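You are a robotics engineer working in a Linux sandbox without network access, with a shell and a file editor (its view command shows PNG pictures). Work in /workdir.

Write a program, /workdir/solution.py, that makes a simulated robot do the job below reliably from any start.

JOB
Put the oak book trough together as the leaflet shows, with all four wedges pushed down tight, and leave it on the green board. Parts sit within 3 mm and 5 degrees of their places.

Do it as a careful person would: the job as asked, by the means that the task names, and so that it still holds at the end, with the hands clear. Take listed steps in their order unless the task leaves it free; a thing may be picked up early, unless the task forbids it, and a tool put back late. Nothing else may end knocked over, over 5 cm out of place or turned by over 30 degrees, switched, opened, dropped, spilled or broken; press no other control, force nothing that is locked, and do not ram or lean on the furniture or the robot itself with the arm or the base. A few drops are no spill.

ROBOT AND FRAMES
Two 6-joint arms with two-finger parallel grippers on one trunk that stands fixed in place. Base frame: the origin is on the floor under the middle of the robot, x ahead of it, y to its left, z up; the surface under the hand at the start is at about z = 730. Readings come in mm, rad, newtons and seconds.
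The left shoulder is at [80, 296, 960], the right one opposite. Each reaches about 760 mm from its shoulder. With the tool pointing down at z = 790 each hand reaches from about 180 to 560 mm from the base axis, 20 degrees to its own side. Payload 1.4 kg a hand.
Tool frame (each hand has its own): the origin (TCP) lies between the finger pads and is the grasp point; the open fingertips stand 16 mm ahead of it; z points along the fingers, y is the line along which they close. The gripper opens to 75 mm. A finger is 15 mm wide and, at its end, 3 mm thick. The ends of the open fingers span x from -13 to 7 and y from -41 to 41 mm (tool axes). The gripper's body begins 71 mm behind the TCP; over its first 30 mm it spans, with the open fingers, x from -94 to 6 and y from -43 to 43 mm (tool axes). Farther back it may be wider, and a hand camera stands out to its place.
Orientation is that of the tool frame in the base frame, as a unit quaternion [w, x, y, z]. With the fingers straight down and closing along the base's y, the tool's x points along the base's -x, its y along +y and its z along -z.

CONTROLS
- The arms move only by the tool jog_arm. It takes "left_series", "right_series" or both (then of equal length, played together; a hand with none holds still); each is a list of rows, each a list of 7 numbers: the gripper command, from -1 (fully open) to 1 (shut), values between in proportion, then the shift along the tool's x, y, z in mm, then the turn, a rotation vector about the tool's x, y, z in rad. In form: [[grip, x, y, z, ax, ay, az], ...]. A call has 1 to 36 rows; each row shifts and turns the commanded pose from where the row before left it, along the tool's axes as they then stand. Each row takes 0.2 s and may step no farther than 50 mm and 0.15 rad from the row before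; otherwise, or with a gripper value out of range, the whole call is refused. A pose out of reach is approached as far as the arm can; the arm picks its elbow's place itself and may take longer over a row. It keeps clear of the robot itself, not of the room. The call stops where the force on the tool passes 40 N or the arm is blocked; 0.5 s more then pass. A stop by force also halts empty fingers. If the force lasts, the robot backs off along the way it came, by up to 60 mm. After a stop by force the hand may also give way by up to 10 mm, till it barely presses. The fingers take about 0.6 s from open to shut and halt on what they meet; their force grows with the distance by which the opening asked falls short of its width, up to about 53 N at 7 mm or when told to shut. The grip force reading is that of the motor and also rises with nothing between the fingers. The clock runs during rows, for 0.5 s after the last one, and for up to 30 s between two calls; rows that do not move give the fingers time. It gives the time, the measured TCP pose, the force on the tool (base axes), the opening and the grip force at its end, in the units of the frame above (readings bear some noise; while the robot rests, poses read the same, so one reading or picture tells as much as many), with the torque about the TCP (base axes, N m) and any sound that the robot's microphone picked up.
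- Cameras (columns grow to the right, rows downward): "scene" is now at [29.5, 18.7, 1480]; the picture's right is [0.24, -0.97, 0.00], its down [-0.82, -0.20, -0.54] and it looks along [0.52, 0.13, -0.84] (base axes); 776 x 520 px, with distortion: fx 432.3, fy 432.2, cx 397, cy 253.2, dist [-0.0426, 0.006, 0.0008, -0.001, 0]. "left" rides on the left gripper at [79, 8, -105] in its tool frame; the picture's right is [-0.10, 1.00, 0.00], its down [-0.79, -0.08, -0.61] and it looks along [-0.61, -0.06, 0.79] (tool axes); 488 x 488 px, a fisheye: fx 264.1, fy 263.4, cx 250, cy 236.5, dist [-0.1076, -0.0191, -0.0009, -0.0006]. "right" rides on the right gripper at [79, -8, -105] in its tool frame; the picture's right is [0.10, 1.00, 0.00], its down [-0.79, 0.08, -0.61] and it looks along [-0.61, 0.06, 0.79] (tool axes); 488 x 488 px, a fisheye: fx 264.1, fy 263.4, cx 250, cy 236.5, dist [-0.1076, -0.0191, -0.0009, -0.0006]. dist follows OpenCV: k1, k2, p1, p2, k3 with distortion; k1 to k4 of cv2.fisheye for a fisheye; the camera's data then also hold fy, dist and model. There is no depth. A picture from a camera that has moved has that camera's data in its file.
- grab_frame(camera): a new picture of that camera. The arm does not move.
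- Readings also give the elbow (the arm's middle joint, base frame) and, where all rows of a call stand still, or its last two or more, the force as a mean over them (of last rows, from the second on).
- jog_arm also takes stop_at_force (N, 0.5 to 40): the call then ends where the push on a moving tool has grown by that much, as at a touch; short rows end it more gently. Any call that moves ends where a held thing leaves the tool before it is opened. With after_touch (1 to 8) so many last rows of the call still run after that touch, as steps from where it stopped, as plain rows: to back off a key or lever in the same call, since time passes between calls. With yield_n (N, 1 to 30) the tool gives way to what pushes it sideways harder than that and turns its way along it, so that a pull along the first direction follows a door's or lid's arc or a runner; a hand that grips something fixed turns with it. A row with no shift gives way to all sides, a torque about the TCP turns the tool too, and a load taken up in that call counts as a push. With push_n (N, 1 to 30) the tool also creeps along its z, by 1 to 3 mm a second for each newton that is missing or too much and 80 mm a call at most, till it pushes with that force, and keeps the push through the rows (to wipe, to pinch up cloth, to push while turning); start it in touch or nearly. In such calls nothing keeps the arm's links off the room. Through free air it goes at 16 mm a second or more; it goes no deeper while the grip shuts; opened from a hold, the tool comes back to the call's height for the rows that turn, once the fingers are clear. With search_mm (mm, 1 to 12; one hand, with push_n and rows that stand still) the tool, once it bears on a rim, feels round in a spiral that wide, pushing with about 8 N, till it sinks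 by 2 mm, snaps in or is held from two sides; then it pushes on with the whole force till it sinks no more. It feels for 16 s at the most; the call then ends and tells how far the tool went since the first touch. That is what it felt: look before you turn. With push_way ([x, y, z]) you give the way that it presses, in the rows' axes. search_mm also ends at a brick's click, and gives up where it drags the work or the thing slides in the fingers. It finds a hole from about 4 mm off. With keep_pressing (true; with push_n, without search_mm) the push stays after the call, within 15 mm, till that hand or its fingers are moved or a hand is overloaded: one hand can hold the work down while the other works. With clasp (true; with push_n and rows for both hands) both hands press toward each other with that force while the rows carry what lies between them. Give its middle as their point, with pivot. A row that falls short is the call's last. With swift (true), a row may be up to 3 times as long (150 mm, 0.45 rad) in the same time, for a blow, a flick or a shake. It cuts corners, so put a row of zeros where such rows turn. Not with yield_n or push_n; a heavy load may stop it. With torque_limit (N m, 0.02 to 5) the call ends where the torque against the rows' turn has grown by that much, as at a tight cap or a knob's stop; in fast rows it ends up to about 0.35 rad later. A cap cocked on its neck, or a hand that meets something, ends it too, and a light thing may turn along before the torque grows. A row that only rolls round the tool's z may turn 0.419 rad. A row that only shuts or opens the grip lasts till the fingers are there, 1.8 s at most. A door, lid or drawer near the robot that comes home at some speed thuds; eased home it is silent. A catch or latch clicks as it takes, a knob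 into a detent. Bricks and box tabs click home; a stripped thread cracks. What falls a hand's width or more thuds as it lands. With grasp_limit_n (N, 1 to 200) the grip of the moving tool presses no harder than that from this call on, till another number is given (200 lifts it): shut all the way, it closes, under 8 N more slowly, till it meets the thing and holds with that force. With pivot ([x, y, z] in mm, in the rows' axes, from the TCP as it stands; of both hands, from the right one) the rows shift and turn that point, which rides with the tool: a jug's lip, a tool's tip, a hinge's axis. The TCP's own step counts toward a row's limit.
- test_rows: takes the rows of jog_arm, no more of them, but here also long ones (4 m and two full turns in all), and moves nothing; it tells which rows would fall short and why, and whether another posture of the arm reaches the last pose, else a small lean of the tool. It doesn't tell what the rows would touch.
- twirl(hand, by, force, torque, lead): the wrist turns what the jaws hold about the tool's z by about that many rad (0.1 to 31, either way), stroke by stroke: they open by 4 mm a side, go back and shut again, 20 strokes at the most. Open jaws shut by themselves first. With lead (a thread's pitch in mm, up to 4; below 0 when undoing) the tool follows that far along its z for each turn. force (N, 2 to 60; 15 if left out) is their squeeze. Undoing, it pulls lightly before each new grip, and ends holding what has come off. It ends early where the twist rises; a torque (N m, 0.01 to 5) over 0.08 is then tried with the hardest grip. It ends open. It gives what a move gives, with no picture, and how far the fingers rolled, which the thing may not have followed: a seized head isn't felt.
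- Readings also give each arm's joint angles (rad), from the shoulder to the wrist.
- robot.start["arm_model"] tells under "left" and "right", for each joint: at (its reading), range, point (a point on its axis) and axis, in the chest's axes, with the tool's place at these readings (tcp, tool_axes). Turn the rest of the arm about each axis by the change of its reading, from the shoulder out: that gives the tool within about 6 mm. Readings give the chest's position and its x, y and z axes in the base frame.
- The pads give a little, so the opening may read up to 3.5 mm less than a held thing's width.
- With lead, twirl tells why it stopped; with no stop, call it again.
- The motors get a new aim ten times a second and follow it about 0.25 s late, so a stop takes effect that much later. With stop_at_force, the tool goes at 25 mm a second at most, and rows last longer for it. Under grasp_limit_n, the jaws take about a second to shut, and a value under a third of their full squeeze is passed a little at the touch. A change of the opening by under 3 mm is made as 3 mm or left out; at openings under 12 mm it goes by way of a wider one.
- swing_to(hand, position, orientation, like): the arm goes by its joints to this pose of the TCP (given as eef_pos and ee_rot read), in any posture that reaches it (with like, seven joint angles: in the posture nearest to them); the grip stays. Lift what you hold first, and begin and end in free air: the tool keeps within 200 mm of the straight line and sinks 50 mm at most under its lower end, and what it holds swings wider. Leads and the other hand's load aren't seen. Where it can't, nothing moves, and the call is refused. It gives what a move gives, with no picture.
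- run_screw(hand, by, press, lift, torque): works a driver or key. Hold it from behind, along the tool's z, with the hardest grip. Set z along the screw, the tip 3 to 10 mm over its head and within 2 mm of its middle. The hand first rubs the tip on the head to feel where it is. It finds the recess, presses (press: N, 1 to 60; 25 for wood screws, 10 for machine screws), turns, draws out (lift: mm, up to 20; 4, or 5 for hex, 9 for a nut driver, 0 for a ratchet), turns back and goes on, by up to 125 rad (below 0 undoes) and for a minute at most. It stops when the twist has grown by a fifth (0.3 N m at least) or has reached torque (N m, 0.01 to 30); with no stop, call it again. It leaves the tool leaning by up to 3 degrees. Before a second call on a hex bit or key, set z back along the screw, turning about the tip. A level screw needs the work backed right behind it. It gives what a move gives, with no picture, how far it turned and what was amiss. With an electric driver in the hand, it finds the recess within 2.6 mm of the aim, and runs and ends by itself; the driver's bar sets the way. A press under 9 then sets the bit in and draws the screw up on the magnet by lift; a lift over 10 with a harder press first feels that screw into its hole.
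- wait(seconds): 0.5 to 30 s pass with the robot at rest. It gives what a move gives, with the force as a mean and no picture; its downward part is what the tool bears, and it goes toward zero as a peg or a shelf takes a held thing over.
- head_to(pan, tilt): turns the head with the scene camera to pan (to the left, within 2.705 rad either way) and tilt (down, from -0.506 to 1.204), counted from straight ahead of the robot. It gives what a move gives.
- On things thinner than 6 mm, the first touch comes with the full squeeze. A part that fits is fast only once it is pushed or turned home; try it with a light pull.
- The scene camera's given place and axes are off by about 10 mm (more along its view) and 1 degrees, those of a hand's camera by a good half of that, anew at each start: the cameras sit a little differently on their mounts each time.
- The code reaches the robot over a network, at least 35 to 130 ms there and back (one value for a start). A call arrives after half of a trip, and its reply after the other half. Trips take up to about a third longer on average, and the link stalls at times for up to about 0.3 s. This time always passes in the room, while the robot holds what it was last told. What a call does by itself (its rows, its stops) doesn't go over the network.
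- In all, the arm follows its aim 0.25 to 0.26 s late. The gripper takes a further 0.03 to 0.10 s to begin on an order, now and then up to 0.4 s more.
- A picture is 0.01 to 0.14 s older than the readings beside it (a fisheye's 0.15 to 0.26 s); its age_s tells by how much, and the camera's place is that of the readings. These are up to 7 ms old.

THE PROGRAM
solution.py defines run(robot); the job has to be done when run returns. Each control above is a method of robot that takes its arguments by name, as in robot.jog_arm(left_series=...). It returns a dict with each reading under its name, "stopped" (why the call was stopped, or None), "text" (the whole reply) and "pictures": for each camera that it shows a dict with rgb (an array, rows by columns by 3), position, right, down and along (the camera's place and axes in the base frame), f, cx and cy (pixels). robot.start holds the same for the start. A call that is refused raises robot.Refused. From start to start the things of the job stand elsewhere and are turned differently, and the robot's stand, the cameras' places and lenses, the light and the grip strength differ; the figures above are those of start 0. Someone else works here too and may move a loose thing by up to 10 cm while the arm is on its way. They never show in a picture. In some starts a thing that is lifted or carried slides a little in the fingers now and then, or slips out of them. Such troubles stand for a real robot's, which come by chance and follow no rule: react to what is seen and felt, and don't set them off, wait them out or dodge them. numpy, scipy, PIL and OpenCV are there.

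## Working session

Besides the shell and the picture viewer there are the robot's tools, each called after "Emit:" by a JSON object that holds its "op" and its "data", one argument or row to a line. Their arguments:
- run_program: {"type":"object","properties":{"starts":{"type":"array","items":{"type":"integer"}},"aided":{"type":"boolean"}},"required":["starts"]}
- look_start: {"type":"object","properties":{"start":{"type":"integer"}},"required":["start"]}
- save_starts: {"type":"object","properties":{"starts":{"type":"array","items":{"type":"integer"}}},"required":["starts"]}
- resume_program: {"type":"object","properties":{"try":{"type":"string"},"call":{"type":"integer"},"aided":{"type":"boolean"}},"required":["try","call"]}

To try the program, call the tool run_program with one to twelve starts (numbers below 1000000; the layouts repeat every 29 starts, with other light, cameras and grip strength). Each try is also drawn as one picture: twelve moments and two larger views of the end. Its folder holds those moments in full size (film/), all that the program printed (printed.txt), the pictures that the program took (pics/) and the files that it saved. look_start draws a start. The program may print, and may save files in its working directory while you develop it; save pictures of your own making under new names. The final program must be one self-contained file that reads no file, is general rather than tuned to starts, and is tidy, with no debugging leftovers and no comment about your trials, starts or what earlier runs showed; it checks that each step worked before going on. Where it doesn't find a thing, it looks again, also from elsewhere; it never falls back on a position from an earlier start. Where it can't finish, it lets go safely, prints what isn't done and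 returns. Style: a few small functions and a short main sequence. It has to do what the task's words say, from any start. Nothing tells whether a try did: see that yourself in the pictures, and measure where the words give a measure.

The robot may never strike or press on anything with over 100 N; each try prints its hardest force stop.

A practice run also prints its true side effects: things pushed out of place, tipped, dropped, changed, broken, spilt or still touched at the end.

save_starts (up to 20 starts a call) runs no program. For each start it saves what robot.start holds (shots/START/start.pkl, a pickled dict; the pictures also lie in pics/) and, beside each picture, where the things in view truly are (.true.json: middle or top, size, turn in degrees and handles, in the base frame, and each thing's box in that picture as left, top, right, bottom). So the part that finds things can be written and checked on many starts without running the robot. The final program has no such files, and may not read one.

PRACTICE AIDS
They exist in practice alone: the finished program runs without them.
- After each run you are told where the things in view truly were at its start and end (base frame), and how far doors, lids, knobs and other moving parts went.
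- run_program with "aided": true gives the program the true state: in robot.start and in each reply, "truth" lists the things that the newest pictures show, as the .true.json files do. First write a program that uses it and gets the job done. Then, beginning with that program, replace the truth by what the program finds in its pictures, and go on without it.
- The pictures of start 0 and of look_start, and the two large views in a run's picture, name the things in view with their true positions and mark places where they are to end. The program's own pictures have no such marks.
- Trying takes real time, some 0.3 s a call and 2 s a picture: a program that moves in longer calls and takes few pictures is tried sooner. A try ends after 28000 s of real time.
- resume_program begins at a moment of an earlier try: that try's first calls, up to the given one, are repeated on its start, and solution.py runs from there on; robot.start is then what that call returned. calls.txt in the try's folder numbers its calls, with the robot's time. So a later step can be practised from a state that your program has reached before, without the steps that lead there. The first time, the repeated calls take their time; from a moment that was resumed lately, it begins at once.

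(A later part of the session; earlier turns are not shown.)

```bash
cd /workdir/src; wc -l *; cat a_geom.py b_kit.py d_kin.py e_hand.py
```

```text
  134 a_geom.py
   71 b_kit.py
  220 c_see.py
   39 d_kin.py
  233 e_hand.py
  153 f_bench.py
  131 f_find.py
  164 g_move.py
  256 h_grip.py
  189 i_join.py
  161 j_wedge.py
   83 z_main.py
 1834 total
import collections
import contextlib
import functools
import itertools

import cv2
import numpy as np
from scipy.spatial import ConvexHull
from scipy.spatial.distance import cdist
from scipy.spatial.transform import Rotation

# ---------------------------------------------------------------- poses (4 x 4, mm)

X, Y, Z = np.eye(3)
norm = np.linalg.norm


def pose(at=(0, 0, 0), turn=(0, 0, 0)):
    """A pose from a position and a rotation vector (rad) or matrix."""
    T = np.eye(4)
    T[:3, :3] = turn if np.ndim(turn) == 2 else Rotation.from_rotvec(turn).as_matrix()
    T[:3, 3] = at
    return T


def shift(x=0.0, y=0.0, z=0.0):
    return pose((x, y, z))


def spin(axis, degrees):
    return pose(turn=axis * np.radians(degrees))


def inv(T):
    return pose(-T[:3, :3].T @ T[:3, 3], T[:3, :3].T)


def apply(T, points):
    return np.asarray(points, float) @ T[:3, :3].T + T[:3, 3]


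def rotvec(T):
    return Rotation.from_matrix(T[:3, :3]).as_rotvec()


def gap(A, B):
    """Shift and turn (base axes) that take pose A to pose B."""
    return np.r_[B[:3, 3] - A[:3, 3], rotvec(B @ inv(A))]


def moved(T, step):
    """Pose T shifted and turned about its own origin (base axes)."""
    return pose(T[:3, 3] + step[:3], pose(turn=step[3:])[:3, :3] @ T[:3, :3])


def lever(arm):
    """Turns a small motion about one point into the same motion about a point `arm` from it."""
    return np.block([[np.eye(3), np.cross(np.eye(3), arm).T], [np.zeros((3, 3)), np.eye(3)]])


def between(A, B, step):
    """Poses along the straight way from A to B, about `step` mm apart."""
    change = gap(A, B)
    count = int(max(norm(change[:3]), 300 * norm(change[3:])) / step) + 1
    return [moved(A, change * k / count) for k in range(1, count + 1)]


def heading(T):
    return np.degrees(np.arctan2(T[1, 0] - T[0, 1], T[0, 0] + T[1, 1]))


# ---------------------------------------------------------------- shapes


def box(xs, ys, zs):
    return np.array(list(itertools.product(xs, ys, zs)), float)


def planes(corners):
    return np.unique(ConvexHull(corners).equations.round(6), axis=0)


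def span(faces, origin, rays):
    """Where the rays enter and leave a convex body, in ray lengths."""
    slope = rays @ faces[:, :3].T
    slope[np.abs(slope) < 1e-9] = 1e-9
    t = -(faces[:, :3] @ origin + faces[:, 3]) / slope
    return np.where(slope < 0, t, 0).max(1).clip(0), np.where(slope > 0, t, 1e9).min(1)


class Shape:
    """Convex solids less convex holes, with points sampled along their sharp edges."""

    def __init__(self, solids, holes=(), colour="oak", pitch=1.5):
        self.solids, self.holes = [planes(c) for c in solids], [planes(c) for c in holes]
        self.pieces, self.corners, self.colour, self.pitch = solids, np.vstack(solids), colour, pitch
        edges = [self.edges(c, 1) for c in solids] + [self.edges(c, -1) for c in holes]
        self.points, self.along, self.side_a, self.side_b = (np.vstack(e) for e in zip(*edges))

    def contains(self, points, margin=0.0):
        def within(bodies, grow):
            return sum(((points @ f[:, :3].T + f[:, 3] < grow).all(-1) for f in bodies), np.zeros(points.shape[:-1], bool))
        return within(self.solids, margin) & ~within(self.holes, -margin)

    def distance(self, points):
        return np.min([(points @ f[:, :3].T + f[:, 3]).max(1) for f in self.solids], axis=0)

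    def edges(self, corners, sign):
        """Point, direction and both face normals along the outer edges that this piece makes."""
        faces, rows = planes(corners), []
        on = np.abs(corners @ faces[:, :3].T + faces[:, 3]) < 1e-3
        for i, j in itertools.combinations(range(len(corners)), 2):
            shared = faces[on[i] & on[j], :3] * sign
            if len(shared) == 2:
                length = norm(corners[j] - corners[i])
                along, n = (corners[j] - corners[i]) / length, int(length / self.pitch)
                for k in range(n):
                    p = corners[i] + along * length * (k + 0.5) / n
                    rows += [(p, along, shared[0] * s, shared[1] * t) for s, t in ([(1, 1)] if sign > 0 else [(1, -1), (-1, 1)])]
        p, along, a, b = (np.array(c) for c in zip(*rows))
        probes = [self.contains(p + 0.05 * (a * s + b * t)) for s, t in ((-1, -1), (1, -0.9), (-0.9, 1), (1, 1))]
        keep = probes[0] & ~probes[1] & ~probes[2] & ~probes[3]
        return p[keep], along[keep], a[keep], b[keep]

    def first_hit(self, origin, rays):
        """How far along each ray (in ray lengths) the shape begins."""
        first = np.full(len(rays), np.inf)
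        holes = [span(f, origin, rays) for f in self.holes]
        for faces in self.solids:
            near, far = span(faces, origin, rays)
            for enter, leave in holes:
                near = np.where((enter <= near + 1e-4) & (leave > near) & (leave > enter), leave + 1e-4, near)
            first = np.where(near < far, np.minimum(first, near), first)
        return first


# ---------------------------------------------------------------- the kit
# Part axes, as in the finished trough: x to the back, y to the left, z up.

TABLE_Z, BOARD_Z = 730.0, 740.0
SHOULDER, TIP = 110.0, 164.0
ENTRY = TIP - SHOULDER
END_HALF = 9.0
SLOT_Y, SLOT_HALF = (126.2, 142.7), 4.2
MORTISE = {"shelf": (-21.0, 39.2), "rail": (45.2, 105.7)}
TENON = {"shelf": (16.0, 9.0), "rail": (9.0, 12.0)}
BODY = {"shelf": (29.0, 9.0), "rail": (9.0, 22.0)}
WEDGE_LENGTH, TIGHT = 64.0, 45.0
POCKETS = (-60, -20, 20, 60)
WEIGHT = {"shelf": 2.0, "rail": 1.5, "end": 1.8, "block": 1.1, "wedge": 0.05}


def bar_shape(kind):
    (w, h), (a, b) = BODY[kind], TENON[kind]
    tenons = np.vstack([box((-a, a), (1.5 - TIP, TIP - 1.5), (-b, b)), box((1.5 - a, a - 1.5), (-TIP, TIP), (1.5 - b, b - 1.5))])
    slots = [box((-SLOT_HALF, SLOT_HALF), np.multiply(SLOT_Y, s), (-b, b)) for s in (1, -1)]
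    return Shape([box((-w, w), (-SHOULDER, SHOULDER), (-h, h)), tenons], slots)


def end_shape():
    faces = (-END_HALF, END_HALF)
    outline = [(x, y, z) for x, z in ((-70, 0), (70, 0), (70, 125), (60, 135), (0, 135), (-70, 70)) for y in faces]
    holes = [np.vstack([box((-40, 40), faces, [0]), box((-40, 25), faces, [11.3])])]
    for kind, (x, z) in MORTISE.items():
        a, b = np.add(TENON[kind], 0.6)
        holes.append(box((x - a, x + a), faces, (z - b, z + b)))
    return Shape([np.array(outline, float)], holes)


SHAPES = {
    "board": Shape([box((-165, 165), (-380, 380), (-1, 0))], colour="green", pitch=4),
    "shelf": bar_shape("shelf"),
    "rail": bar_shape("rail"),
    "end": end_shape(),
    "block": Shape([box((-85, 85), (-22, 22), (0, 30))], colour="pale"),
    "wedge": Shape([np.vstack([box((-x, x), (-y, y), [z]) for x, y, z in
                               ((3, 4.1, 0), (3.8, 4.85, 0.8), (3.8, 8.35, 63.2), (3, 7.6, WEDGE_LENGTH))])], colour="dark", pitch=1),
}


def seat_of(kind):
    """Where a bar or the right end sits, in the axes of the left end."""
    if kind == "end":
        return shift(y=-2 * (SHOULDER + END_HALF))
    return shift(MORTISE[kind][0], -SHOULDER - END_HALF, MORTISE[kind][1])


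def slot_of(kind, side, depth=TIGHT, short=0.0):
    """A wedge whose tip is so far down its slot, in the axes of a bar that is so far short of home.

    At first its head leans away from the end; lower down its tip keeps away from the mortise's rim."""
    middle, lean = (np.interp(depth, (8, 22, TIGHT), values) for values in ((135.5, 136.6, 135.35), (7, 2, 3.2)))
    return shift(0, side * (middle + short / 2), TENON[kind][1]) @ spin(X, -lean * side) @ shift(z=-depth)


def finger_shape(sign):
    levels = [box((back, 7), (0, sign * thick), [z]) for z, back, thick in
              ((15, -6, 1.3), (-5, -22.5, 4.8), (-14, -28, 6.5), (-37, -43, 16), (-51.5, -57, 22), (-64, -57, 22))]
    return Shape([np.vstack(pair) for pair in zip(levels, levels[1:])], colour="grey")


FINGERS = {sign: finger_shape(sign) for sign in (1, -1)}
PALM = Shape([box((-94, 6), (-43, 43), (-101, -65))], pitch=10)
FINGER_POINTS = np.vstack([box(np.linspace(back, 7, int(-back / 12) + 2), (0, thick), [z]) for z, back, thick in
                           ((16, -7, 3), (6, -15, 4), (-5, -24, 5), (-15, -33, 7), (-26, -44, 12), (-38, -58, 17), (-52, -98, 22))])


# ---------------------------------------------------------------- the arms' geometry

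SIDES = {"left": 1, "right": -1}
JOINTS = [0, 1, 3, 4, 5, 6]
LOW, HIGH = np.array([-2.58, -1.53, 0.035, -1.53, 0.035, -2.05]), np.array([3.01, 2.05, 3.05, 1.53, 3.1, 2.05])
UPPER_ARM, FOREARM, CRANK, WRIST = 264.0, np.hypot(60, 245), np.arctan2(60, 245), 74.0
WRIST_TO_TCP = np.array([44.0, 0.0, 166.3])


def tool(yaw=0.0, pitch=0.0):
    """Fingers down and closing along y; then swung forward by pitch and round by yaw (degrees)."""
    return spin(Z, yaw) @ spin(Y, 180 - pitch)


def links(side, q):
    """Poses of the elbow, the forearm's end, the wrist and the tool."""
    s = SIDES[side]
    elbow = pose((60, 300 * s, 960), -s * q[0] * Z) @ pose((20, 0, 0), q[1] * Y) @ shift(z=UPPER_ARM)
    forearm = elbow @ pose(turn=(q[2] - CRANK) * Y) @ shift(z=FOREARM)
    wrist = forearm @ pose(turn=(q[3] + CRANK) * Y) @ pose((0, 0, WRIST), s * (np.pi / 2 - q[4]) * X)
    return elbow, forearm, wrist, wrist @ pose(turn=-s * q[5] * Z) @ pose(WRIST_TO_TCP)


def joints_for(side, T):
    """Joint angles for a tool pose, and how far they stay from the arm's limits (below 0: out of reach)."""
    s = SIDES[side]
    x, y, z = apply(T, -WRIST_TO_TCP) - (60, 300 * s, 960)
    azimuth = np.arctan2(y, x)
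    R = pose(turn=-azimuth * Z)[:3, :3] @ T[:3, :3]
    pitch = np.arctan2(R[0, 2], R[2, 2]) % (2 * np.pi)
    ahead, up = np.hypot(x, y) - 20 - WRIST * np.sin(pitch), z - WRIST * np.cos(pitch)
    stretch = (ahead ** 2 + up ** 2 - UPPER_ARM ** 2 - FOREARM ** 2) / (2 * UPPER_ARM * FOREARM)
    bend = np.arccos(np.clip(stretch, -1, 1))
    shoulder = np.arctan2(ahead, up) - np.arctan2(FOREARM * np.sin(bend), UPPER_ARM + FOREARM * np.cos(bend))
    q = np.array([-s * azimuth, shoulder, bend + CRANK, pitch - shoulder - bend - CRANK,
                  np.arccos(-s * R[1, 2]), -s * np.arctan2(R[1, 0], R[1, 1])])
    return q, min((q - LOW).min(), (HIGH - q).min(), 0.98 - stretch)


# ---------------------------------------------------------------- the hands

FRICTION = np.array([7, 23, 18, 10, 14, 9]) * 1e-3
JITTER = np.array([1.2, 3, 3.5, 1.7, 1.3, 1.5]) * 1e-3
STIFFNESS = np.array([80, 80, 80, 10, 10, 10]) * 1e3
SUBSETS = [np.flatnonzero(s) for s in itertools.product((0, 1), repeat=6)][1:]


class Trouble(Exception):
    """A step did not go as it should; `part` is one that has to be found again."""

    def __init__(self, message, part=None):
        super().__init__(message)
        self.part = part


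def read_pose(reply, side):
    w, x, y, z = reply[side + "_ee_rot"]
    return pose(reply[side + "_eef_pos"], Rotation.from_quat([x, y, z, w]).as_matrix())


class Hand(Thing):
    """An arm with its gripper and camera. Its pose is the true one, as far as the pictures have shown it."""

    def __init__(self, robot, side):
        super().__init__(side + " hand", read_pose(robot.start, side))
        self.robot, self.side, self.sign = robot, side, SIDES[side]
        self.attach(None, 6, 2)
        self.other, self.seen_at = None, self.at
        self.camera = Thing(side, camera_pose(robot.start["pictures"][side]))
        self.camera.attach(self, 4.5, 0.5)
        self.fingers = {s: Thing("finger", self.T, FINGERS[s], self) for s in (1, -1)}
        self.palm = Thing("palm", self.T, PALM, self)
        self.aim, self.grip, self.burden, self.unbent = self.T, -1.0, None, None
        self.load, self.hold, self.width, self.standing, self.firm = None, None, 0.0, False, False
        self.lead = np.array([FRICTION, FRICTION]) * 1.15
        self.bias, self.base, self.offsets = np.zeros(12), np.eye(4), np.zeros(6)
        self.doubt = np.diag(np.r_[[0.04] * 6, [12] * 3, [0.03] * 3]) ** 2
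        self.update(robot.start)

    def update(self, reply):
        self.reply, self.opening = reply, reply[self.side + "_opening"]
        self.q = joints_for(self.side, read_pose(reply, self.side))[0]
        self.place(self.pose_at(self.q))
        for s, finger in self.fingers.items():
            finger.place(self.T @ shift(y=s * self.opening / 2))

    def pose_at(self, q):
        return self.base @ links(self.side, q + self.offsets)[-1]

    def joints(self, T):
        q, stretch = joints_for(self.side, inv(self.base) @ T)
        q = q - self.offsets
        return q, min(stretch, joints_for(self.side, links(self.side, q)[-1])[1])

    def jacobian(self, point, q):
        T = self.pose_at(q)
        return lever(point - T[:3, 3]) @ np.column_stack([gap(T, self.pose_at(q + 1e-4 * e)) / 1e-4 for e in np.eye(6)])

    def expect(self):
        """Before a picture: the farther the hand has gone since the last one, the less of what that showed still holds."""
        far, self.seen_at = min(norm(self.at - self.seen_at) / 100, 1), self.at
        if not self.burden:
            self.offsets = self.offsets + (0.1 + 0.3 * far) * (self.bias[:6] - self.offsets)
        self.place(self.pose_at(self.q))
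        self.attach(None, 3 + 3 * far, 1 + far)

    def learn(self, unloaded):
        """Takes in a measured pose: the arm's joint offsets and the lie of its base follow from it."""
        foot = shift(60, 300 * self.sign, 900)
        if unloaded:
            miss = gap(self.base @ links(self.side, self.q + self.bias[:6])[-1], self.T)
            H = np.hstack([self.jacobian(self.at, self.q), lever(self.at - foot[:3, 3])])
            gain = self.doubt @ H.T @ np.linalg.inv(H @ self.doubt @ H.T + np.diag([4.0] * 3 + [0.016] * 3) ** 2)
            self.bias += gain @ miss
            self.doubt -= gain @ H @ self.doubt
            self.base = moved(foot, self.bias[6:]) @ inv(foot)
        self.offsets = joints_for(self.side, inv(self.base) @ self.T)[0] - self.q

    def rows(self, aims):
        """The rows that take the arm's aim through these joint angles."""
        rows = []
        for q in aims:
            for T in between(self.aim, links(self.side, q)[-1], 42):
                step, self.aim = inv(self.aim) @ T, T
                rows.append([self.grip, *step[:3, 3].tolist(), *rotvec(step).tolist()])
        return rows

    def relax(self):
        """Makes the arm's aim the pose where it stands."""
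        self.aim = read_pose(self.reply, self.side)
        with contextlib.suppress(self.robot.Refused):
            self.update(self.robot.swing_to(hand=self.side, position=self.reply[self.side + "_eef_pos"], orientation=self.reply[self.side + "_ee_rot"]))

    def bend(self, q, forces):
        """How far the aim has to lie from joint angles q to put forces (base axes) on points that ride with the tool."""
        T = self.pose_at(q)
        J = self.jacobian(T[:3, 3], q)
        return sum(force @ (lever(apply(T @ inv(self.T), point) - T[:3, 3]) @ J)[:3] for point, force in forces) / STIFFNESS

    def droop(self, q):
        """The bend that bears the load and puts the burden on it. A load that stands on the board is only kept upright."""
        if not self.load:
            return np.zeros(6)
        forces = [(apply(p.T, p.shape.corners.mean(0)), WEIGHT[p.name] * Z) for p in self.load.family()]
        if self.standing:
            forces.append((self.load.at, -Z - sum(force for _, force in forces)))
        if self.burden:
            forces.append((apply(self.T, self.burden[0]), self.burden[1]))
        return self.bend(q, forces)

    def sag(self, q):
        return (self.lead[0] - self.lead[1]) * 0.35 + self.droop(q)

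    def aims(self, path):
        """Aims that take the arm through these joint angles, each joint led by its friction, and let it rest at the last."""
        steps = np.diff([self.q] + list(path), axis=0)
        aims = [q + self.sag(q) + 0.8 * FRICTION * np.tanh(step / 0.002) for q, step in zip(path, steps)]
        return aims + [aims[-1], path[-1] + self.sag(path[-1])]

    def follow(self, path):
        play({self: self.aims(path)})

    def glide(self, T, step=12):
        glide({self: T}, step)

    def nudge(self, T, point, weights):
        """One short pulse toward a nearby pose, on the joints that do it most surely. Gives whether it moved any."""
        J = weights @ self.jacobian(point, self.q)
        miss = weights @ lever(point - self.at) @ gap(self.T, T)
        doubt = 0.1 * np.sum(J ** 2, axis=0)
        options = [(miss @ miss, np.zeros(6))]
        for some in SUBSETS:
            step, part = np.zeros(6), J[:, some]
            step[some] = np.linalg.solve(part.T @ part + np.diag(doubt[some]), part.T @ miss)
            options.append((np.sum((J @ step - miss) ** 2) + doubt @ step ** 2 + np.sum((part * JITTER[some]) ** 2), step))
        step = min(options, key=lambda o: o[0])[1] * 1.1
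        if not step.any():
            return False
        way, before = np.sign(step), self.q
        used = ((way < 0).astype(int), np.arange(6))
        pulse = self.droop(before) + way * self.lead[used] + step + step.clip(-0.008, 0.008)
        play({self: [before + np.where(way == 0, self.sag(before), pulse), before + step + self.sag(before)]})
        went = self.q - before
        short = 0.7 * (np.abs(step) - went * way)
        self.lead[used] += np.abs(way) * np.where(went * way < 0.001, np.maximum(short, 0.002), short).clip(-0.008, 0.008)
        crept = (way == 0) * (went - went.clip(-0.003, 0.003))
        self.lead = (self.lead + np.outer((-1, 1), crept.clip(-0.008, 0.008))).clip(0.3 * FRICTION, 2.5 * FRICTION)
        return True

    def settle(self, T, within, point=None, axes=np.eye(3), tries=8):
        """Nudges till a point that rides with the tool is where pose T has it, within so many mm along the axes and degrees about them."""
        tip = apply(inv(self.T), self.at if point is None else point)
        weights = np.kron(np.diag([1, np.degrees(1)]), axes.T) / np.reshape(within, (-1, 1))
        for _ in range(tries):
            point = apply(self.T, tip)
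            if norm(weights @ lever(point - self.at) @ gap(self.T, T)) < 1 or not self.nudge(T, point, weights):
                break

    def set_opening(self, mm):
        self.grip = float(np.clip(1 - mm / 37.5, -1, 1))
        send({self: [[self.grip, 0, 0, 0, 0, 0, 0]] * 3})

    def balls(self, T, opening):
        """Centres and radii of balls that stand for the gripper, camera, wrist and forearm at a tool pose."""
        elbow, forearm, wrist, _ = (self.base @ P for P in links(self.side, joints_for(self.side, inv(self.base) @ T)[0]))
        camera = apply(inv(self.T) @ self.camera.T, -20 * Z)
        fingers = FINGER_POINTS + [0, opening / 2, 0]
        half = max(43, opening / 2 + 22) - 12
        palm = box(np.linspace(-85, -5, 5), np.linspace(-half, half, 5), (-76, -90))
        groups = [(apply(T, np.vstack([fingers, fingers * [1, -1, 1]])), 0), (apply(T, palm), 13),
                  (apply(T, box([-44], [0], (-115, -140))), 32), (apply(T, [camera]), 19),
                  (apply(T, np.linspace(camera, (-15, 0, -121), 6)), 6), ([wrist[:3, 3]], 44),
                  (np.linspace(forearm[:3, 3], elbow[:3, 3], 6), 42)]
        return np.vstack([g for g, _ in groups]), np.concatenate([np.full(len(g), r) for g, r in groups])


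def send(series):
    """Sends each hand its rows. Both hands are read afterwards, since one may have pushed the other."""
    hand = next(iter(series))
    reply = hand.robot.jog_arm(**{h.side + "_series": rows for h, rows in series.items()})
    hand.update(reply)
    hand.other.update(reply)
    return reply


def play(aims):
    """Takes the aims of one hand or both through joint angles, one every 0.2 s."""
    series = {hand: hand.rows(path) for hand, path in aims.items()}
    count = max(map(len, series.values()))
    for k in range(0, count, 36):
        reply = send({hand: (rows + [[hand.grip, 0, 0, 0, 0, 0, 0]] * (count - len(rows)))[k:k + 36] for hand, rows in series.items()})
        if reply["stopped"] or "out of reach" in reply["text"]:
            for hand in aims:
                hand.relax()
            raise Trouble(f"the arm was stopped: {reply['stopped'] or 'out of reach'}")


def glide(goals, step):
    """Takes one hand or both straight to their goals, so many mm a row."""
    play({hand: hand.aims([hand.joints(P)[0] for P in between(hand.T, T, step)]) for hand, T in goals.items()})


def brace(hands, point, force):
    """From their next move on, the first hand puts a force (base axes) on a point and the second holds against it."""
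    for hand, sign in zip(hands, (1, -1)):
        hand.unbent = hand.unbent if hand.burden else hand.offsets
        hand.burden = apply(inv(hand.T), point), sign * force


def let_up(hands):
    """The hands that are braced stop pressing together, and stay where they are."""
    goals = {hand: hand.T for hand in hands if hand.burden}
    for hand in goals:
        hand.burden, hand.offsets = None, hand.unbent
    if goals:
        glide(goals, 12)


def push(hands, point, force, sway=0.0):
    """The first hand bears on a point with a force for a moment, by bending its soft joints, and the second holds against it.

    With sway, a side force circles round the force's line and grows to so many newtons."""
    def aim(hand, force):
        bend = hand.bend(hand.q, [(point, force)])
        return hand.q + hand.sag(hand.q) + bend + FRICTION * np.tanh(bend / FRICTION)
    way = force / norm(force)
    side = np.cross(way, X) / norm(np.cross(way, X))
    circles = [force + sway * (k + 6) / 23 * apply(spin(way, 60 * k), side) for k in range(18 * bool(sway))]
    for forces in ([force * k / 4 for k in range(1, 5)] + circles + [force] * 2, [force * 0.6, force * 0.3, 0 * force, 0 * force]):
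        play({hand: [aim(hand, sign * f) for f in forces] for hand, sign in zip(hands, (1, -1))})
```

```bash
cd /workdir/src; cat c_see.py f_bench.py
```

```text
# ---------------------------------------------------------------- seeing

COARSE, FINE = (36, 24), (16, 10, 6, 4, 2.5, 2)


class Thing:
    """Something with a pose: a part, a hand or a camera. It moves with its parent."""

    def __init__(self, name, T, shape=None, parent=None):
        self.name, self.T, self.shape = name, T, shape
        self.parent, self.children = None, []
        self.found, self.in_view, self.handled = 0.0, 0, False
        self.attach(parent, 0, 0)

    def attach(self, parent, mm, degrees, frame=None):
        """From now on it rides on the parent, and may stray by so much along and about the frame's axes, else the base's."""
        if self.parent:
            self.parent.children.remove(self)
        if parent:
            parent.children.append(self)
        self.parent, self.slack = parent, np.r_[np.ones(3) * mm, np.ones(3) * np.radians(degrees)]
        self.pivot = None if frame is None else inv(self.T) @ frame

    def rest(self):
        if self.handled:
            self.attach(None, (3, 3, 0.4), (0.4, 0.4, 1.5))
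        else:
            self.attach(None, (1.5, 1.5, 0), (0, 0, 1))

    def freedom(self, scale=1.0):
        frame = pose(self.at) if self.pivot is None else self.T @ self.pivot
        return lever(self.at - frame[:3, 3]) @ np.kron(np.eye(2), frame[:3, :3]) * self.slack * scale

    def place(self, T):
        motion = T @ inv(self.T)
        for child in self.children:
            child.place(motion @ child.T)
        self.T = pose(T[:3, 3], rotvec(T))

    def lineage(self):
        return [self] + (self.parent.lineage() if self.parent else [])

    def family(self):
        return [self] + [t for child in self.children for t in child.family()]

    @property
    def at(self):
        return self.T[:3, 3]


def camera_pose(picture):
    T = pose(picture["position"], np.column_stack([picture[k] for k in ("right", "down", "along")]))
    return pose(T[:3, 3], rotvec(T))


def cast(rgb):
    return (rgb + 6) / (rgb[1] + 6)


class View:
    """A picture with its camera."""

    def __init__(self, picture, camera):
        self.lens, self.camera = picture, camera
        self.fisheye = picture["model"] == "fisheye"
        self.rgb = cv2.GaussianBlur(picture["rgb"].astype(np.float32), (0, 0), 0.6)
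        if self.fisheye:  # the colour cast shows on the gripper's grey body, or else on the room as a whole
            self.rgb *= np.float32(cast(np.median(self.rgb[400:470, 215:285].reshape(-1, 3), axis=0)) ** -0.8)
        else:
            self.rgb *= np.float32((1.03, 1, 0.93) / cast(self.rgb.mean((0, 1))))

    def project(self, points):
        """Pixels of base-frame points, and whether they fall inside the picture."""
        x, y, z = np.moveaxis(apply(inv(self.camera.T), points), -1, 0)
        k, lens = self.lens["dist"], self.lens
        r = np.hypot(x, y) + 1e-9
        angle = np.arctan2(r, z)
        if self.fisheye:
            scale = angle * np.polyval([k[3], k[2], k[1], k[0], 1], angle ** 2) / r
            u, v = x * scale, y * scale
        else:
            x, y = x / np.maximum(z, 1), y / np.maximum(z, 1)
            r2 = x * x + y * y
            scale = np.polyval([k[4], k[1], k[0], 1], r2)
            u = x * scale + 2 * k[2] * x * y + k[3] * (r2 + 2 * x * x)
            v = y * scale + 2 * k[3] * x * y + k[2] * (r2 + 2 * y * y)
        u, v = lens["cx"] + lens["f"] * u, lens["cy"] + lens["fy"] * v
        rows, columns = self.rgb.shape[:2]
        inside = (angle < 1.03) & (u > 4) & (v > 4) & (u < columns - 5) & (v < rows - 5)
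        return np.stack([u, v], -1), inside

    def sample(self, pixels):
        flat = pixels.reshape(len(pixels), -1, 2).astype(np.float32)
        return cv2.remap(self.rgb, flat, None, cv2.INTER_CUBIC, borderMode=cv2.BORDER_REPLICATE).reshape(pixels.shape[:-1] + (3,)).clip(0)


def likeness(rgb, colour):
    """0 to 1: how well pixels go with a material."""
    red, green, blue = np.moveaxis(np.log(rgb + 6), -1, 0)

    def above(value, level, width):
        return 0.5 + 0.5 * np.tanh((value - level) / width)
    if colour == "green":
        return above(green - red, 0.07, 0.07) * above(2 * green - red - blue, 0.12, 0.06)
    if colour == "oak":
        depth = np.clip((5.75 - green) / 0.75, 0.4, 1)  # bright light washes the colour out
        return above((red - green) / depth, 0.0, 0.07) * above((red - blue) / depth, 0.25, 0.15)
    if colour == "pale":
        return above(red - green, -0.04, 0.05) * above(red, 4.2, 0.3)
    if colour in ("dark", "drab"):
        return above(red - green, 0.1 if colour == "dark" else -0.08, 0.1) * above(-green, -4.5, 0.3)
    return above(-np.abs(red - blue), -0.3, 0.1) * above(-np.abs(red - green), -0.17, 0.06) * above(-green, -4.7, 0.3)


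def visible_edges(view, thing, blockers):
    """Indices of the thing's edge points that the camera sees, and which of them lie on its outline."""
    shape, eye = thing.shape, apply(inv(thing.T), view.camera.at)
    to_eye = eye - shape.points
    distance = norm(to_eye, axis=1)
    a, b = ((side * to_eye).sum(1) / distance for side in (shape.side_a, shape.side_b))
    glare = [0.18 * (side @ thing.T[2, :3] > 0.8) for side in (shape.side_a, shape.side_b)]  # a top seen at a glancing angle shines
    outline = (np.maximum(a - glare[0], b - glare[1]) > 0.02) & (np.minimum(a, b) <= 0.02)
    crease = (np.minimum(a, b) > 0.2) & ((shape.side_a * shape.side_b).sum(1) < 0.5)
    points = apply(thing.T, shape.points)
    length = shape.pitch * view.lens["f"] / distance * norm(np.cross(shape.along, to_eye), axis=1) / distance
    spaced = np.diff(np.floor(np.cumsum(length) / 3), prepend=-1) > 0
    index = np.flatnonzero((outline | crease) & spaced & view.project(points)[1])
    for T, blocker in blockers:
        local = inv(T)
        origin = apply(local, view.camera.at)
        index = index[blocker.first_hit(origin, apply(local, points[index]) - origin) > 1 - 0.6 / distance[index]]
    return index, outline[index]


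def match_edges(view, thing, index, outline, reach):
    """For each edge point: where it is, its miss in pixels, the miss's change per mm, and a weight."""
    shape, R = thing.shape, thing.T[:3, :3]
    points = apply(thing.T, shape.points[index])
    pixels = view.project(points)[0]
    rate = np.stack([view.project(points + 0.1 * axis)[0] - pixels for axis in (X, Y, Z)], -1) / 0.1
    along = np.einsum("nij,nj->ni", rate, shape.along[index] @ R.T)
    along /= norm(along, axis=1, keepdims=True) + 1e-9
    out = along[:, ::-1] * [1, -1]
    bulge = np.einsum("nij,nj->ni", rate, (shape.side_a[index] + shape.side_b[index]) @ R.T)
    out *= np.where((out * bulge).sum(1) < 0, -1, 1)[:, None]
    steps = np.arange(-reach - 2, reach + 2.1, 0.5)
    line = pixels[:, None] + steps[:, None] * out[:, None]
    profile = sum(view.sample(line + s * along[:, None]) for s in (-1.2, 0, 1.2)) / 3
    slope = norm(profile[:, 5:-3] - profile[:, 3:-5], axis=2)
    like = likeness(profile, shape.colour)
    inner, outer = like[:, :-8], like[:, 8:]
    fits = np.where(outline[:, None], inner * (1 - 0.8 * outer), 0.3 * np.minimum(inner, outer))
    contrast = slope / (norm(profile[:, 4:-4], axis=2) + 30)
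    peak = np.zeros(slope.shape, bool)
    peak[:, 1:-1] = (slope[:, 1:-1] >= slope[:, :-2]) & (slope[:, 1:-1] > slope[:, 2:])
    quality = peak * fits * np.clip((contrast - 0.02) / 0.08, 0, 1)
    best = (quality * np.sqrt(contrast) * np.exp(-0.5 * (steps[4:-4] / (0.7 * reach)) ** 2)).argmax(1).clip(1, slope.shape[1] - 2)
    n = np.arange(len(best))
    left, mid, right = slope[n, best - 1], slope[n, best], slope[n, best + 1]
    miss = steps[4:-4][best] + 0.25 * (left - right) / np.minimum(left - 2 * mid + right, -1e-6)
    rate = np.einsum("ni,nij->nj", out, rate)
    near = np.hypot(1, 0.25 * norm(rate, axis=1))  # close to the lens, the shape's own errors show
    return points, miss.clip(-reach, reach) / near, rate / near[:, None], quality[n, best]


def edge_misses(views, things, freedom, blockers, reach):
    """The edge points' misses, how the free motions change them, their weights, and a count of hits for each thing."""
    solid = [(t.T, t.shape) for t in [*things, *blockers]]
    rows, misses, weights, tally = [np.zeros((0, 6 * len(freedom)))], [[]], [[]], {t: np.zeros(2) for t in things}
    for view, thing in itertools.product(views, things):
        index, outline = visible_edges(view, thing, solid)
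        if len(index):
            points, miss, rate, weight = match_edges(view, thing, index, outline, reach)
            if view.fisheye == views[0].fisheye:
                tally[thing] += ((weight > 0.05) & (np.abs(miss) < 1.3) & outline).sum(), outline.sum()
            signs = {f: (f in thing.lineage()) - (f in view.camera.lineage()) for f in freedom}
            rows.append(np.hstack([s * np.hstack([rate, np.cross(points - f.at, rate)]) @ freedom[f] for f, s in signs.items()]))
            misses.append(miss)
            weights.append(weight)
    return np.vstack(rows), np.concatenate(misses), np.concatenate(weights), tally


def fit(views, things, freedom, blockers=(), reaches=FINE):
    """Moves the things in `freedom` till the edges agree with the pictures.

    Notes on each thing how much of its outline is in view and what share of that was found; gives the share over all."""
    free = list(freedom)
    total = np.zeros(6 * len(free))
    for reach in reaches:
        for _ in range(4):
            J, miss, weight, tally = edge_misses(views, things, freedom, blockers, reach)
            step = np.zeros(len(total))
            for scale in reach * np.array([0.8, 0.5, 0.35, 0.25]):
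                w = weight / (1 + ((miss - J @ step) / scale) ** 2) ** 2 / (reach / 2) ** 2
                step = np.linalg.solve(J.T @ (J * w[:, None]) + np.eye(len(step)), J.T @ (w * miss) - total)
            total += step
            for f, change in zip(free, step.reshape(-1, 6)):
                f.place(moved(f.T, freedom[f] @ change))
            if np.abs(J @ step).max(initial=0) < reach / 4:
                break
    for thing, (found, seen) in tally.items():
        thing.found, thing.in_view = found / max(seen, 1), seen
    found, seen = sum(tally.values())
    return found / max(seen, 1)


def best_fit(views, things, thing, seeds, scale, blockers, passes=(COARSE, FINE), enough=0.85):
    """Fits one thing from several first guesses and keeps the best."""
    results = []
    for seed in seeds:
        thing.place(seed)
        shares = [fit(views, things, {thing: thing.freedom(scale)}, blockers, reaches) for reaches in passes]
        results.append((shares[-1] * min(1, sum(t.in_view for t in things) / 10), thing.T))
        if results[-1][0] > enough:
            break
    share, T = max(results, key=lambda r: r[0])
    thing.place(T)
    return share


# ---------------------------------------------------------------- the bench: what is where

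NOWHERE = shift(z=-1e4)
# The point that a joined part turns about.
PIVOTS = {"shelf": (0, 119, 0), "rail": (0, 119, 0), "end": (-21, 0, 39), "wedge": (0, 0, 36)}
# For each kind of joint: how far it may stray between two looks, and its lower and upper limits (mm, degrees).
PLAY = {"loose": ((0.2, 1, 0.2, 1, 0.3, 1), (-0.3, -48, -0.3, -4, -2, -4), (0.3, 0, 0.3, 4, 2, 4)),
        "wedged": ((0.2, 0.4, 0.2, 1, 0.3, 0.7), (-0.3, -2, -0.3, -4, -2, -3), (0.3, 0, 0.3, 4, 2, 3)),
        "framed": ((0.2, 0.4, 0.2, 0.1, 0.3, 0.1), (-0.4, -2.5, -0.4, -0.2, -1, -0.2), (0.4, 2.5, 0.4, 0.2, 1, 0.2)),
        "pocket": ((0.1,) * 6, (-0.2,) * 6, (0.2,) * 6),
        "slot": ((0.2, 0.3, 0.4, 0.7, 0.4, 0.5), (-0.4, -1, -2, -4, -2, -3), (0.4, 1.5, 40, 4, 2, 3))}


def misfit(part, target, point=(0, 0, 0)):
    """How far a point of the part is from where the target pose has it, and its turn in degrees, in the target's axes."""
    off = inv(target) @ part.T
    return np.r_[apply(off, point) - point, np.degrees(rotvec(off))]


def sunk(bar, end, side):
    """How far the bar's tenon on that side (1: left) reaches into or through the end."""
    return END_HALF + side * apply(inv(end.T) @ bar.T, (0, side * TIP, 0))[1]


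def share_found(things):
    """What share of these things' outlines the last pictures showed, and how much of them was in view."""
    in_view = sum(t.in_view for t in things)
    return sum(t.found * t.in_view for t in things) / max(in_view, 1), in_view


class Bench:
    """The robot's hands and cameras, the board and the parts."""

    def __init__(self, robot):
        self.robot = robot
        self.left, self.right = self.hands = Hand(robot, "left"), Hand(robot, "right")
        self.left.other, self.right.other = self.right, self.left
        self.head = Thing("head", camera_pose(robot.start["pictures"]["scene"]))
        self.head.attach(None, 0.5, 0.05)
        self.head.camera = Thing("scene", self.head.T, parent=self.head)
        self.board = Thing("board", shift(z=BOARD_Z), SHAPES["board"])
        self.parts = [Thing(name, NOWHERE, SHAPES[name]) for name in ("shelf", "rail", "end", "end", "block")]
        self.shelf, self.rail, *self.ends, self.block = self.parts
        self.bars = self.shelf, self.rail
        self.wedges = [Thing("wedge", shift(x, 0, 5), SHAPES["wedge"]) for x in POCKETS]
        self.parts += self.wedges
        self.joints = {wedge: (self.block, wedge.T) for wedge in self.wedges}
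        self.tight, self.lost, self.views, self.block_home = [], [], [], None
        self.relink()

    def seats(self, part):
        """Where a part can be joined: each host with the part's pose in its axes."""
        if part in self.wedges:
            return [(self.block, shift(x, 0, 5)) for x in POCKETS] + [(bar, slot_of(bar.name, s)) for bar in self.bars for s in (1, -1)]
        if part is self.ends[1]:
            return [(self.shelf, inv(seat_of("shelf")) @ seat_of("end"))]
        return [(self.ends[0], seat_of(part.name))] if part in self.bars else []

    def wedge_in(self, bar, side):
        return next((w for w in self.wedges if self.host(w) is bar and self.joints[w][1][1, 3] * side > 0), None)

    def host(self, part):
        return self.joints.get(part, [None])[0]

    def height(self, wedge):
        """How far a wedge stands above its seat."""
        host, seat = self.joints[wedge]
        return misfit(wedge, host.T @ seat)[2]

    def joint(self, part):
        """A joined part's host, its seat there and its play. Between two standing ends the rail keeps parallel to the shelf."""
        host, seat = self.joints[part]
        if part in self.wedges:
            return host, seat, PLAY["pocket" if host is self.block else "slot"]
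        if part is self.rail and self.ends[1] in self.joints and self.right.load is not self.ends[1]:
            return self.shelf, inv(seat_of("shelf")) @ seat, PLAY["framed"]
        return host, seat, PLAY["wedged" if self.wedge_in(part, 1) in self.tight else "loose"]

    def view(self, camera):
        return View(self.robot.grab_frame(camera=camera.name)["pictures"][camera.name], camera)

    def blockers(self):
        return [t for hand in self.hands for t in (hand.palm, *hand.fingers.values())]

    def relink(self):
        """Hangs each part on what bears it: a hand, a part that it is joined to, or the board."""
        loads = {hand.load: hand for hand in self.hands if hand.load}
        joints = {part: self.joint(part) for part in self.joints}
        for part in self.parts:
            part.attach(None, 0, 0)
        hung = list(loads)
        for root in list(loads) + self.parts:
            if root in loads:
                give = 0.1 if loads[root].firm else 1.5
                root.attach(loads[root], (give, 0.4, give), (0.5, give, 0.5), loads[root].T)
            elif root in hung:
                continue
            else:
                root.rest()
                hung.append(root)
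            chain = [] if root in self.wedges else [root]
            for near in chain:
                for part, (host, seat, (stray, *limits)) in joints.items():
                    far = {part: host, host: part}.get(near)
                    if far and far not in hung:
                        point = PIVOTS[part.name]
                        frame = host.T @ seat @ pose(point)
                        off = misfit(part, host.T @ seat, point).clip(*limits)
                        motion = frame @ pose(off[:3], np.radians(off[3:])) @ inv(part.T @ pose(point))
                        far.place((motion if far is part else inv(motion)) @ far.T)
                        far.attach(near, stray[:3], stray[3:], frame)
                        hung.append(far)
                        chain.append(far)

    def look(self, *eyes):
        """Takes pictures with these hands or the head, and brings their poses and those of the parts in line with them."""
        views = self.views = [self.view(eye.camera) for eye in eyes]
        hands = [hand for hand in self.hands if hand in eyes or hand.load]
        for hand in hands:
            hand.expect()
        self.relink()
        free = sorted({*eyes, *hands, *self.parts}, key=lambda t: (len(t.lineage()), t.name))

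        def restore(state):
            for thing, (T, thing.found, thing.in_view) in state.items():
                thing.place(T)

        def explain(scale, reaches):
            share = fit(views, [self.board] + self.parts, {t: t.freedom(scale) for t in free}, self.blockers(), reaches)
            return share, {t: (t.T, t.found, t.in_view) for t in free}
        before = {t: (t.T, t.found, t.in_view) for t in free}
        share, best = explain(1, FINE)
        if share < 0.85:
            restore(before)
            other_share, other = explain(2.5, COARSE + FINE)
            share, best = (other_share, other) if other_share > share + 0.03 else (share, best)
        restore(best)
        for root, drop in itertools.product([p for p in self.parts if p.parent not in self.parts], (0, 18, 36)):
            found, in_view = share_found(root.family())
            may_slide = root.parent and root not in self.wedges
            if found < 0.7 and in_view > 30 and (may_slide or not (drop or root.parent and root.parent.firm)):  # it may have been pushed, or have slid in the fingers
                root.place(shift(z=-drop) @ root.T)
                others = [p for p in self.parts if p not in root.family()]
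                fit(views, root.family(), {root: root.freedom(8)}, others + self.blockers(), COARSE + FINE)
                other_share, other = explain(1, FINE[2:])
                if other_share > share and (np.array(share_found(root.family())) > (found + 0.15, 0.7 * in_view)).all():
                    share, best = other_share, other
                restore(best)
        for hand in hands:
            hand.learn(share > 0.8 and not hand.load)
        return share
```

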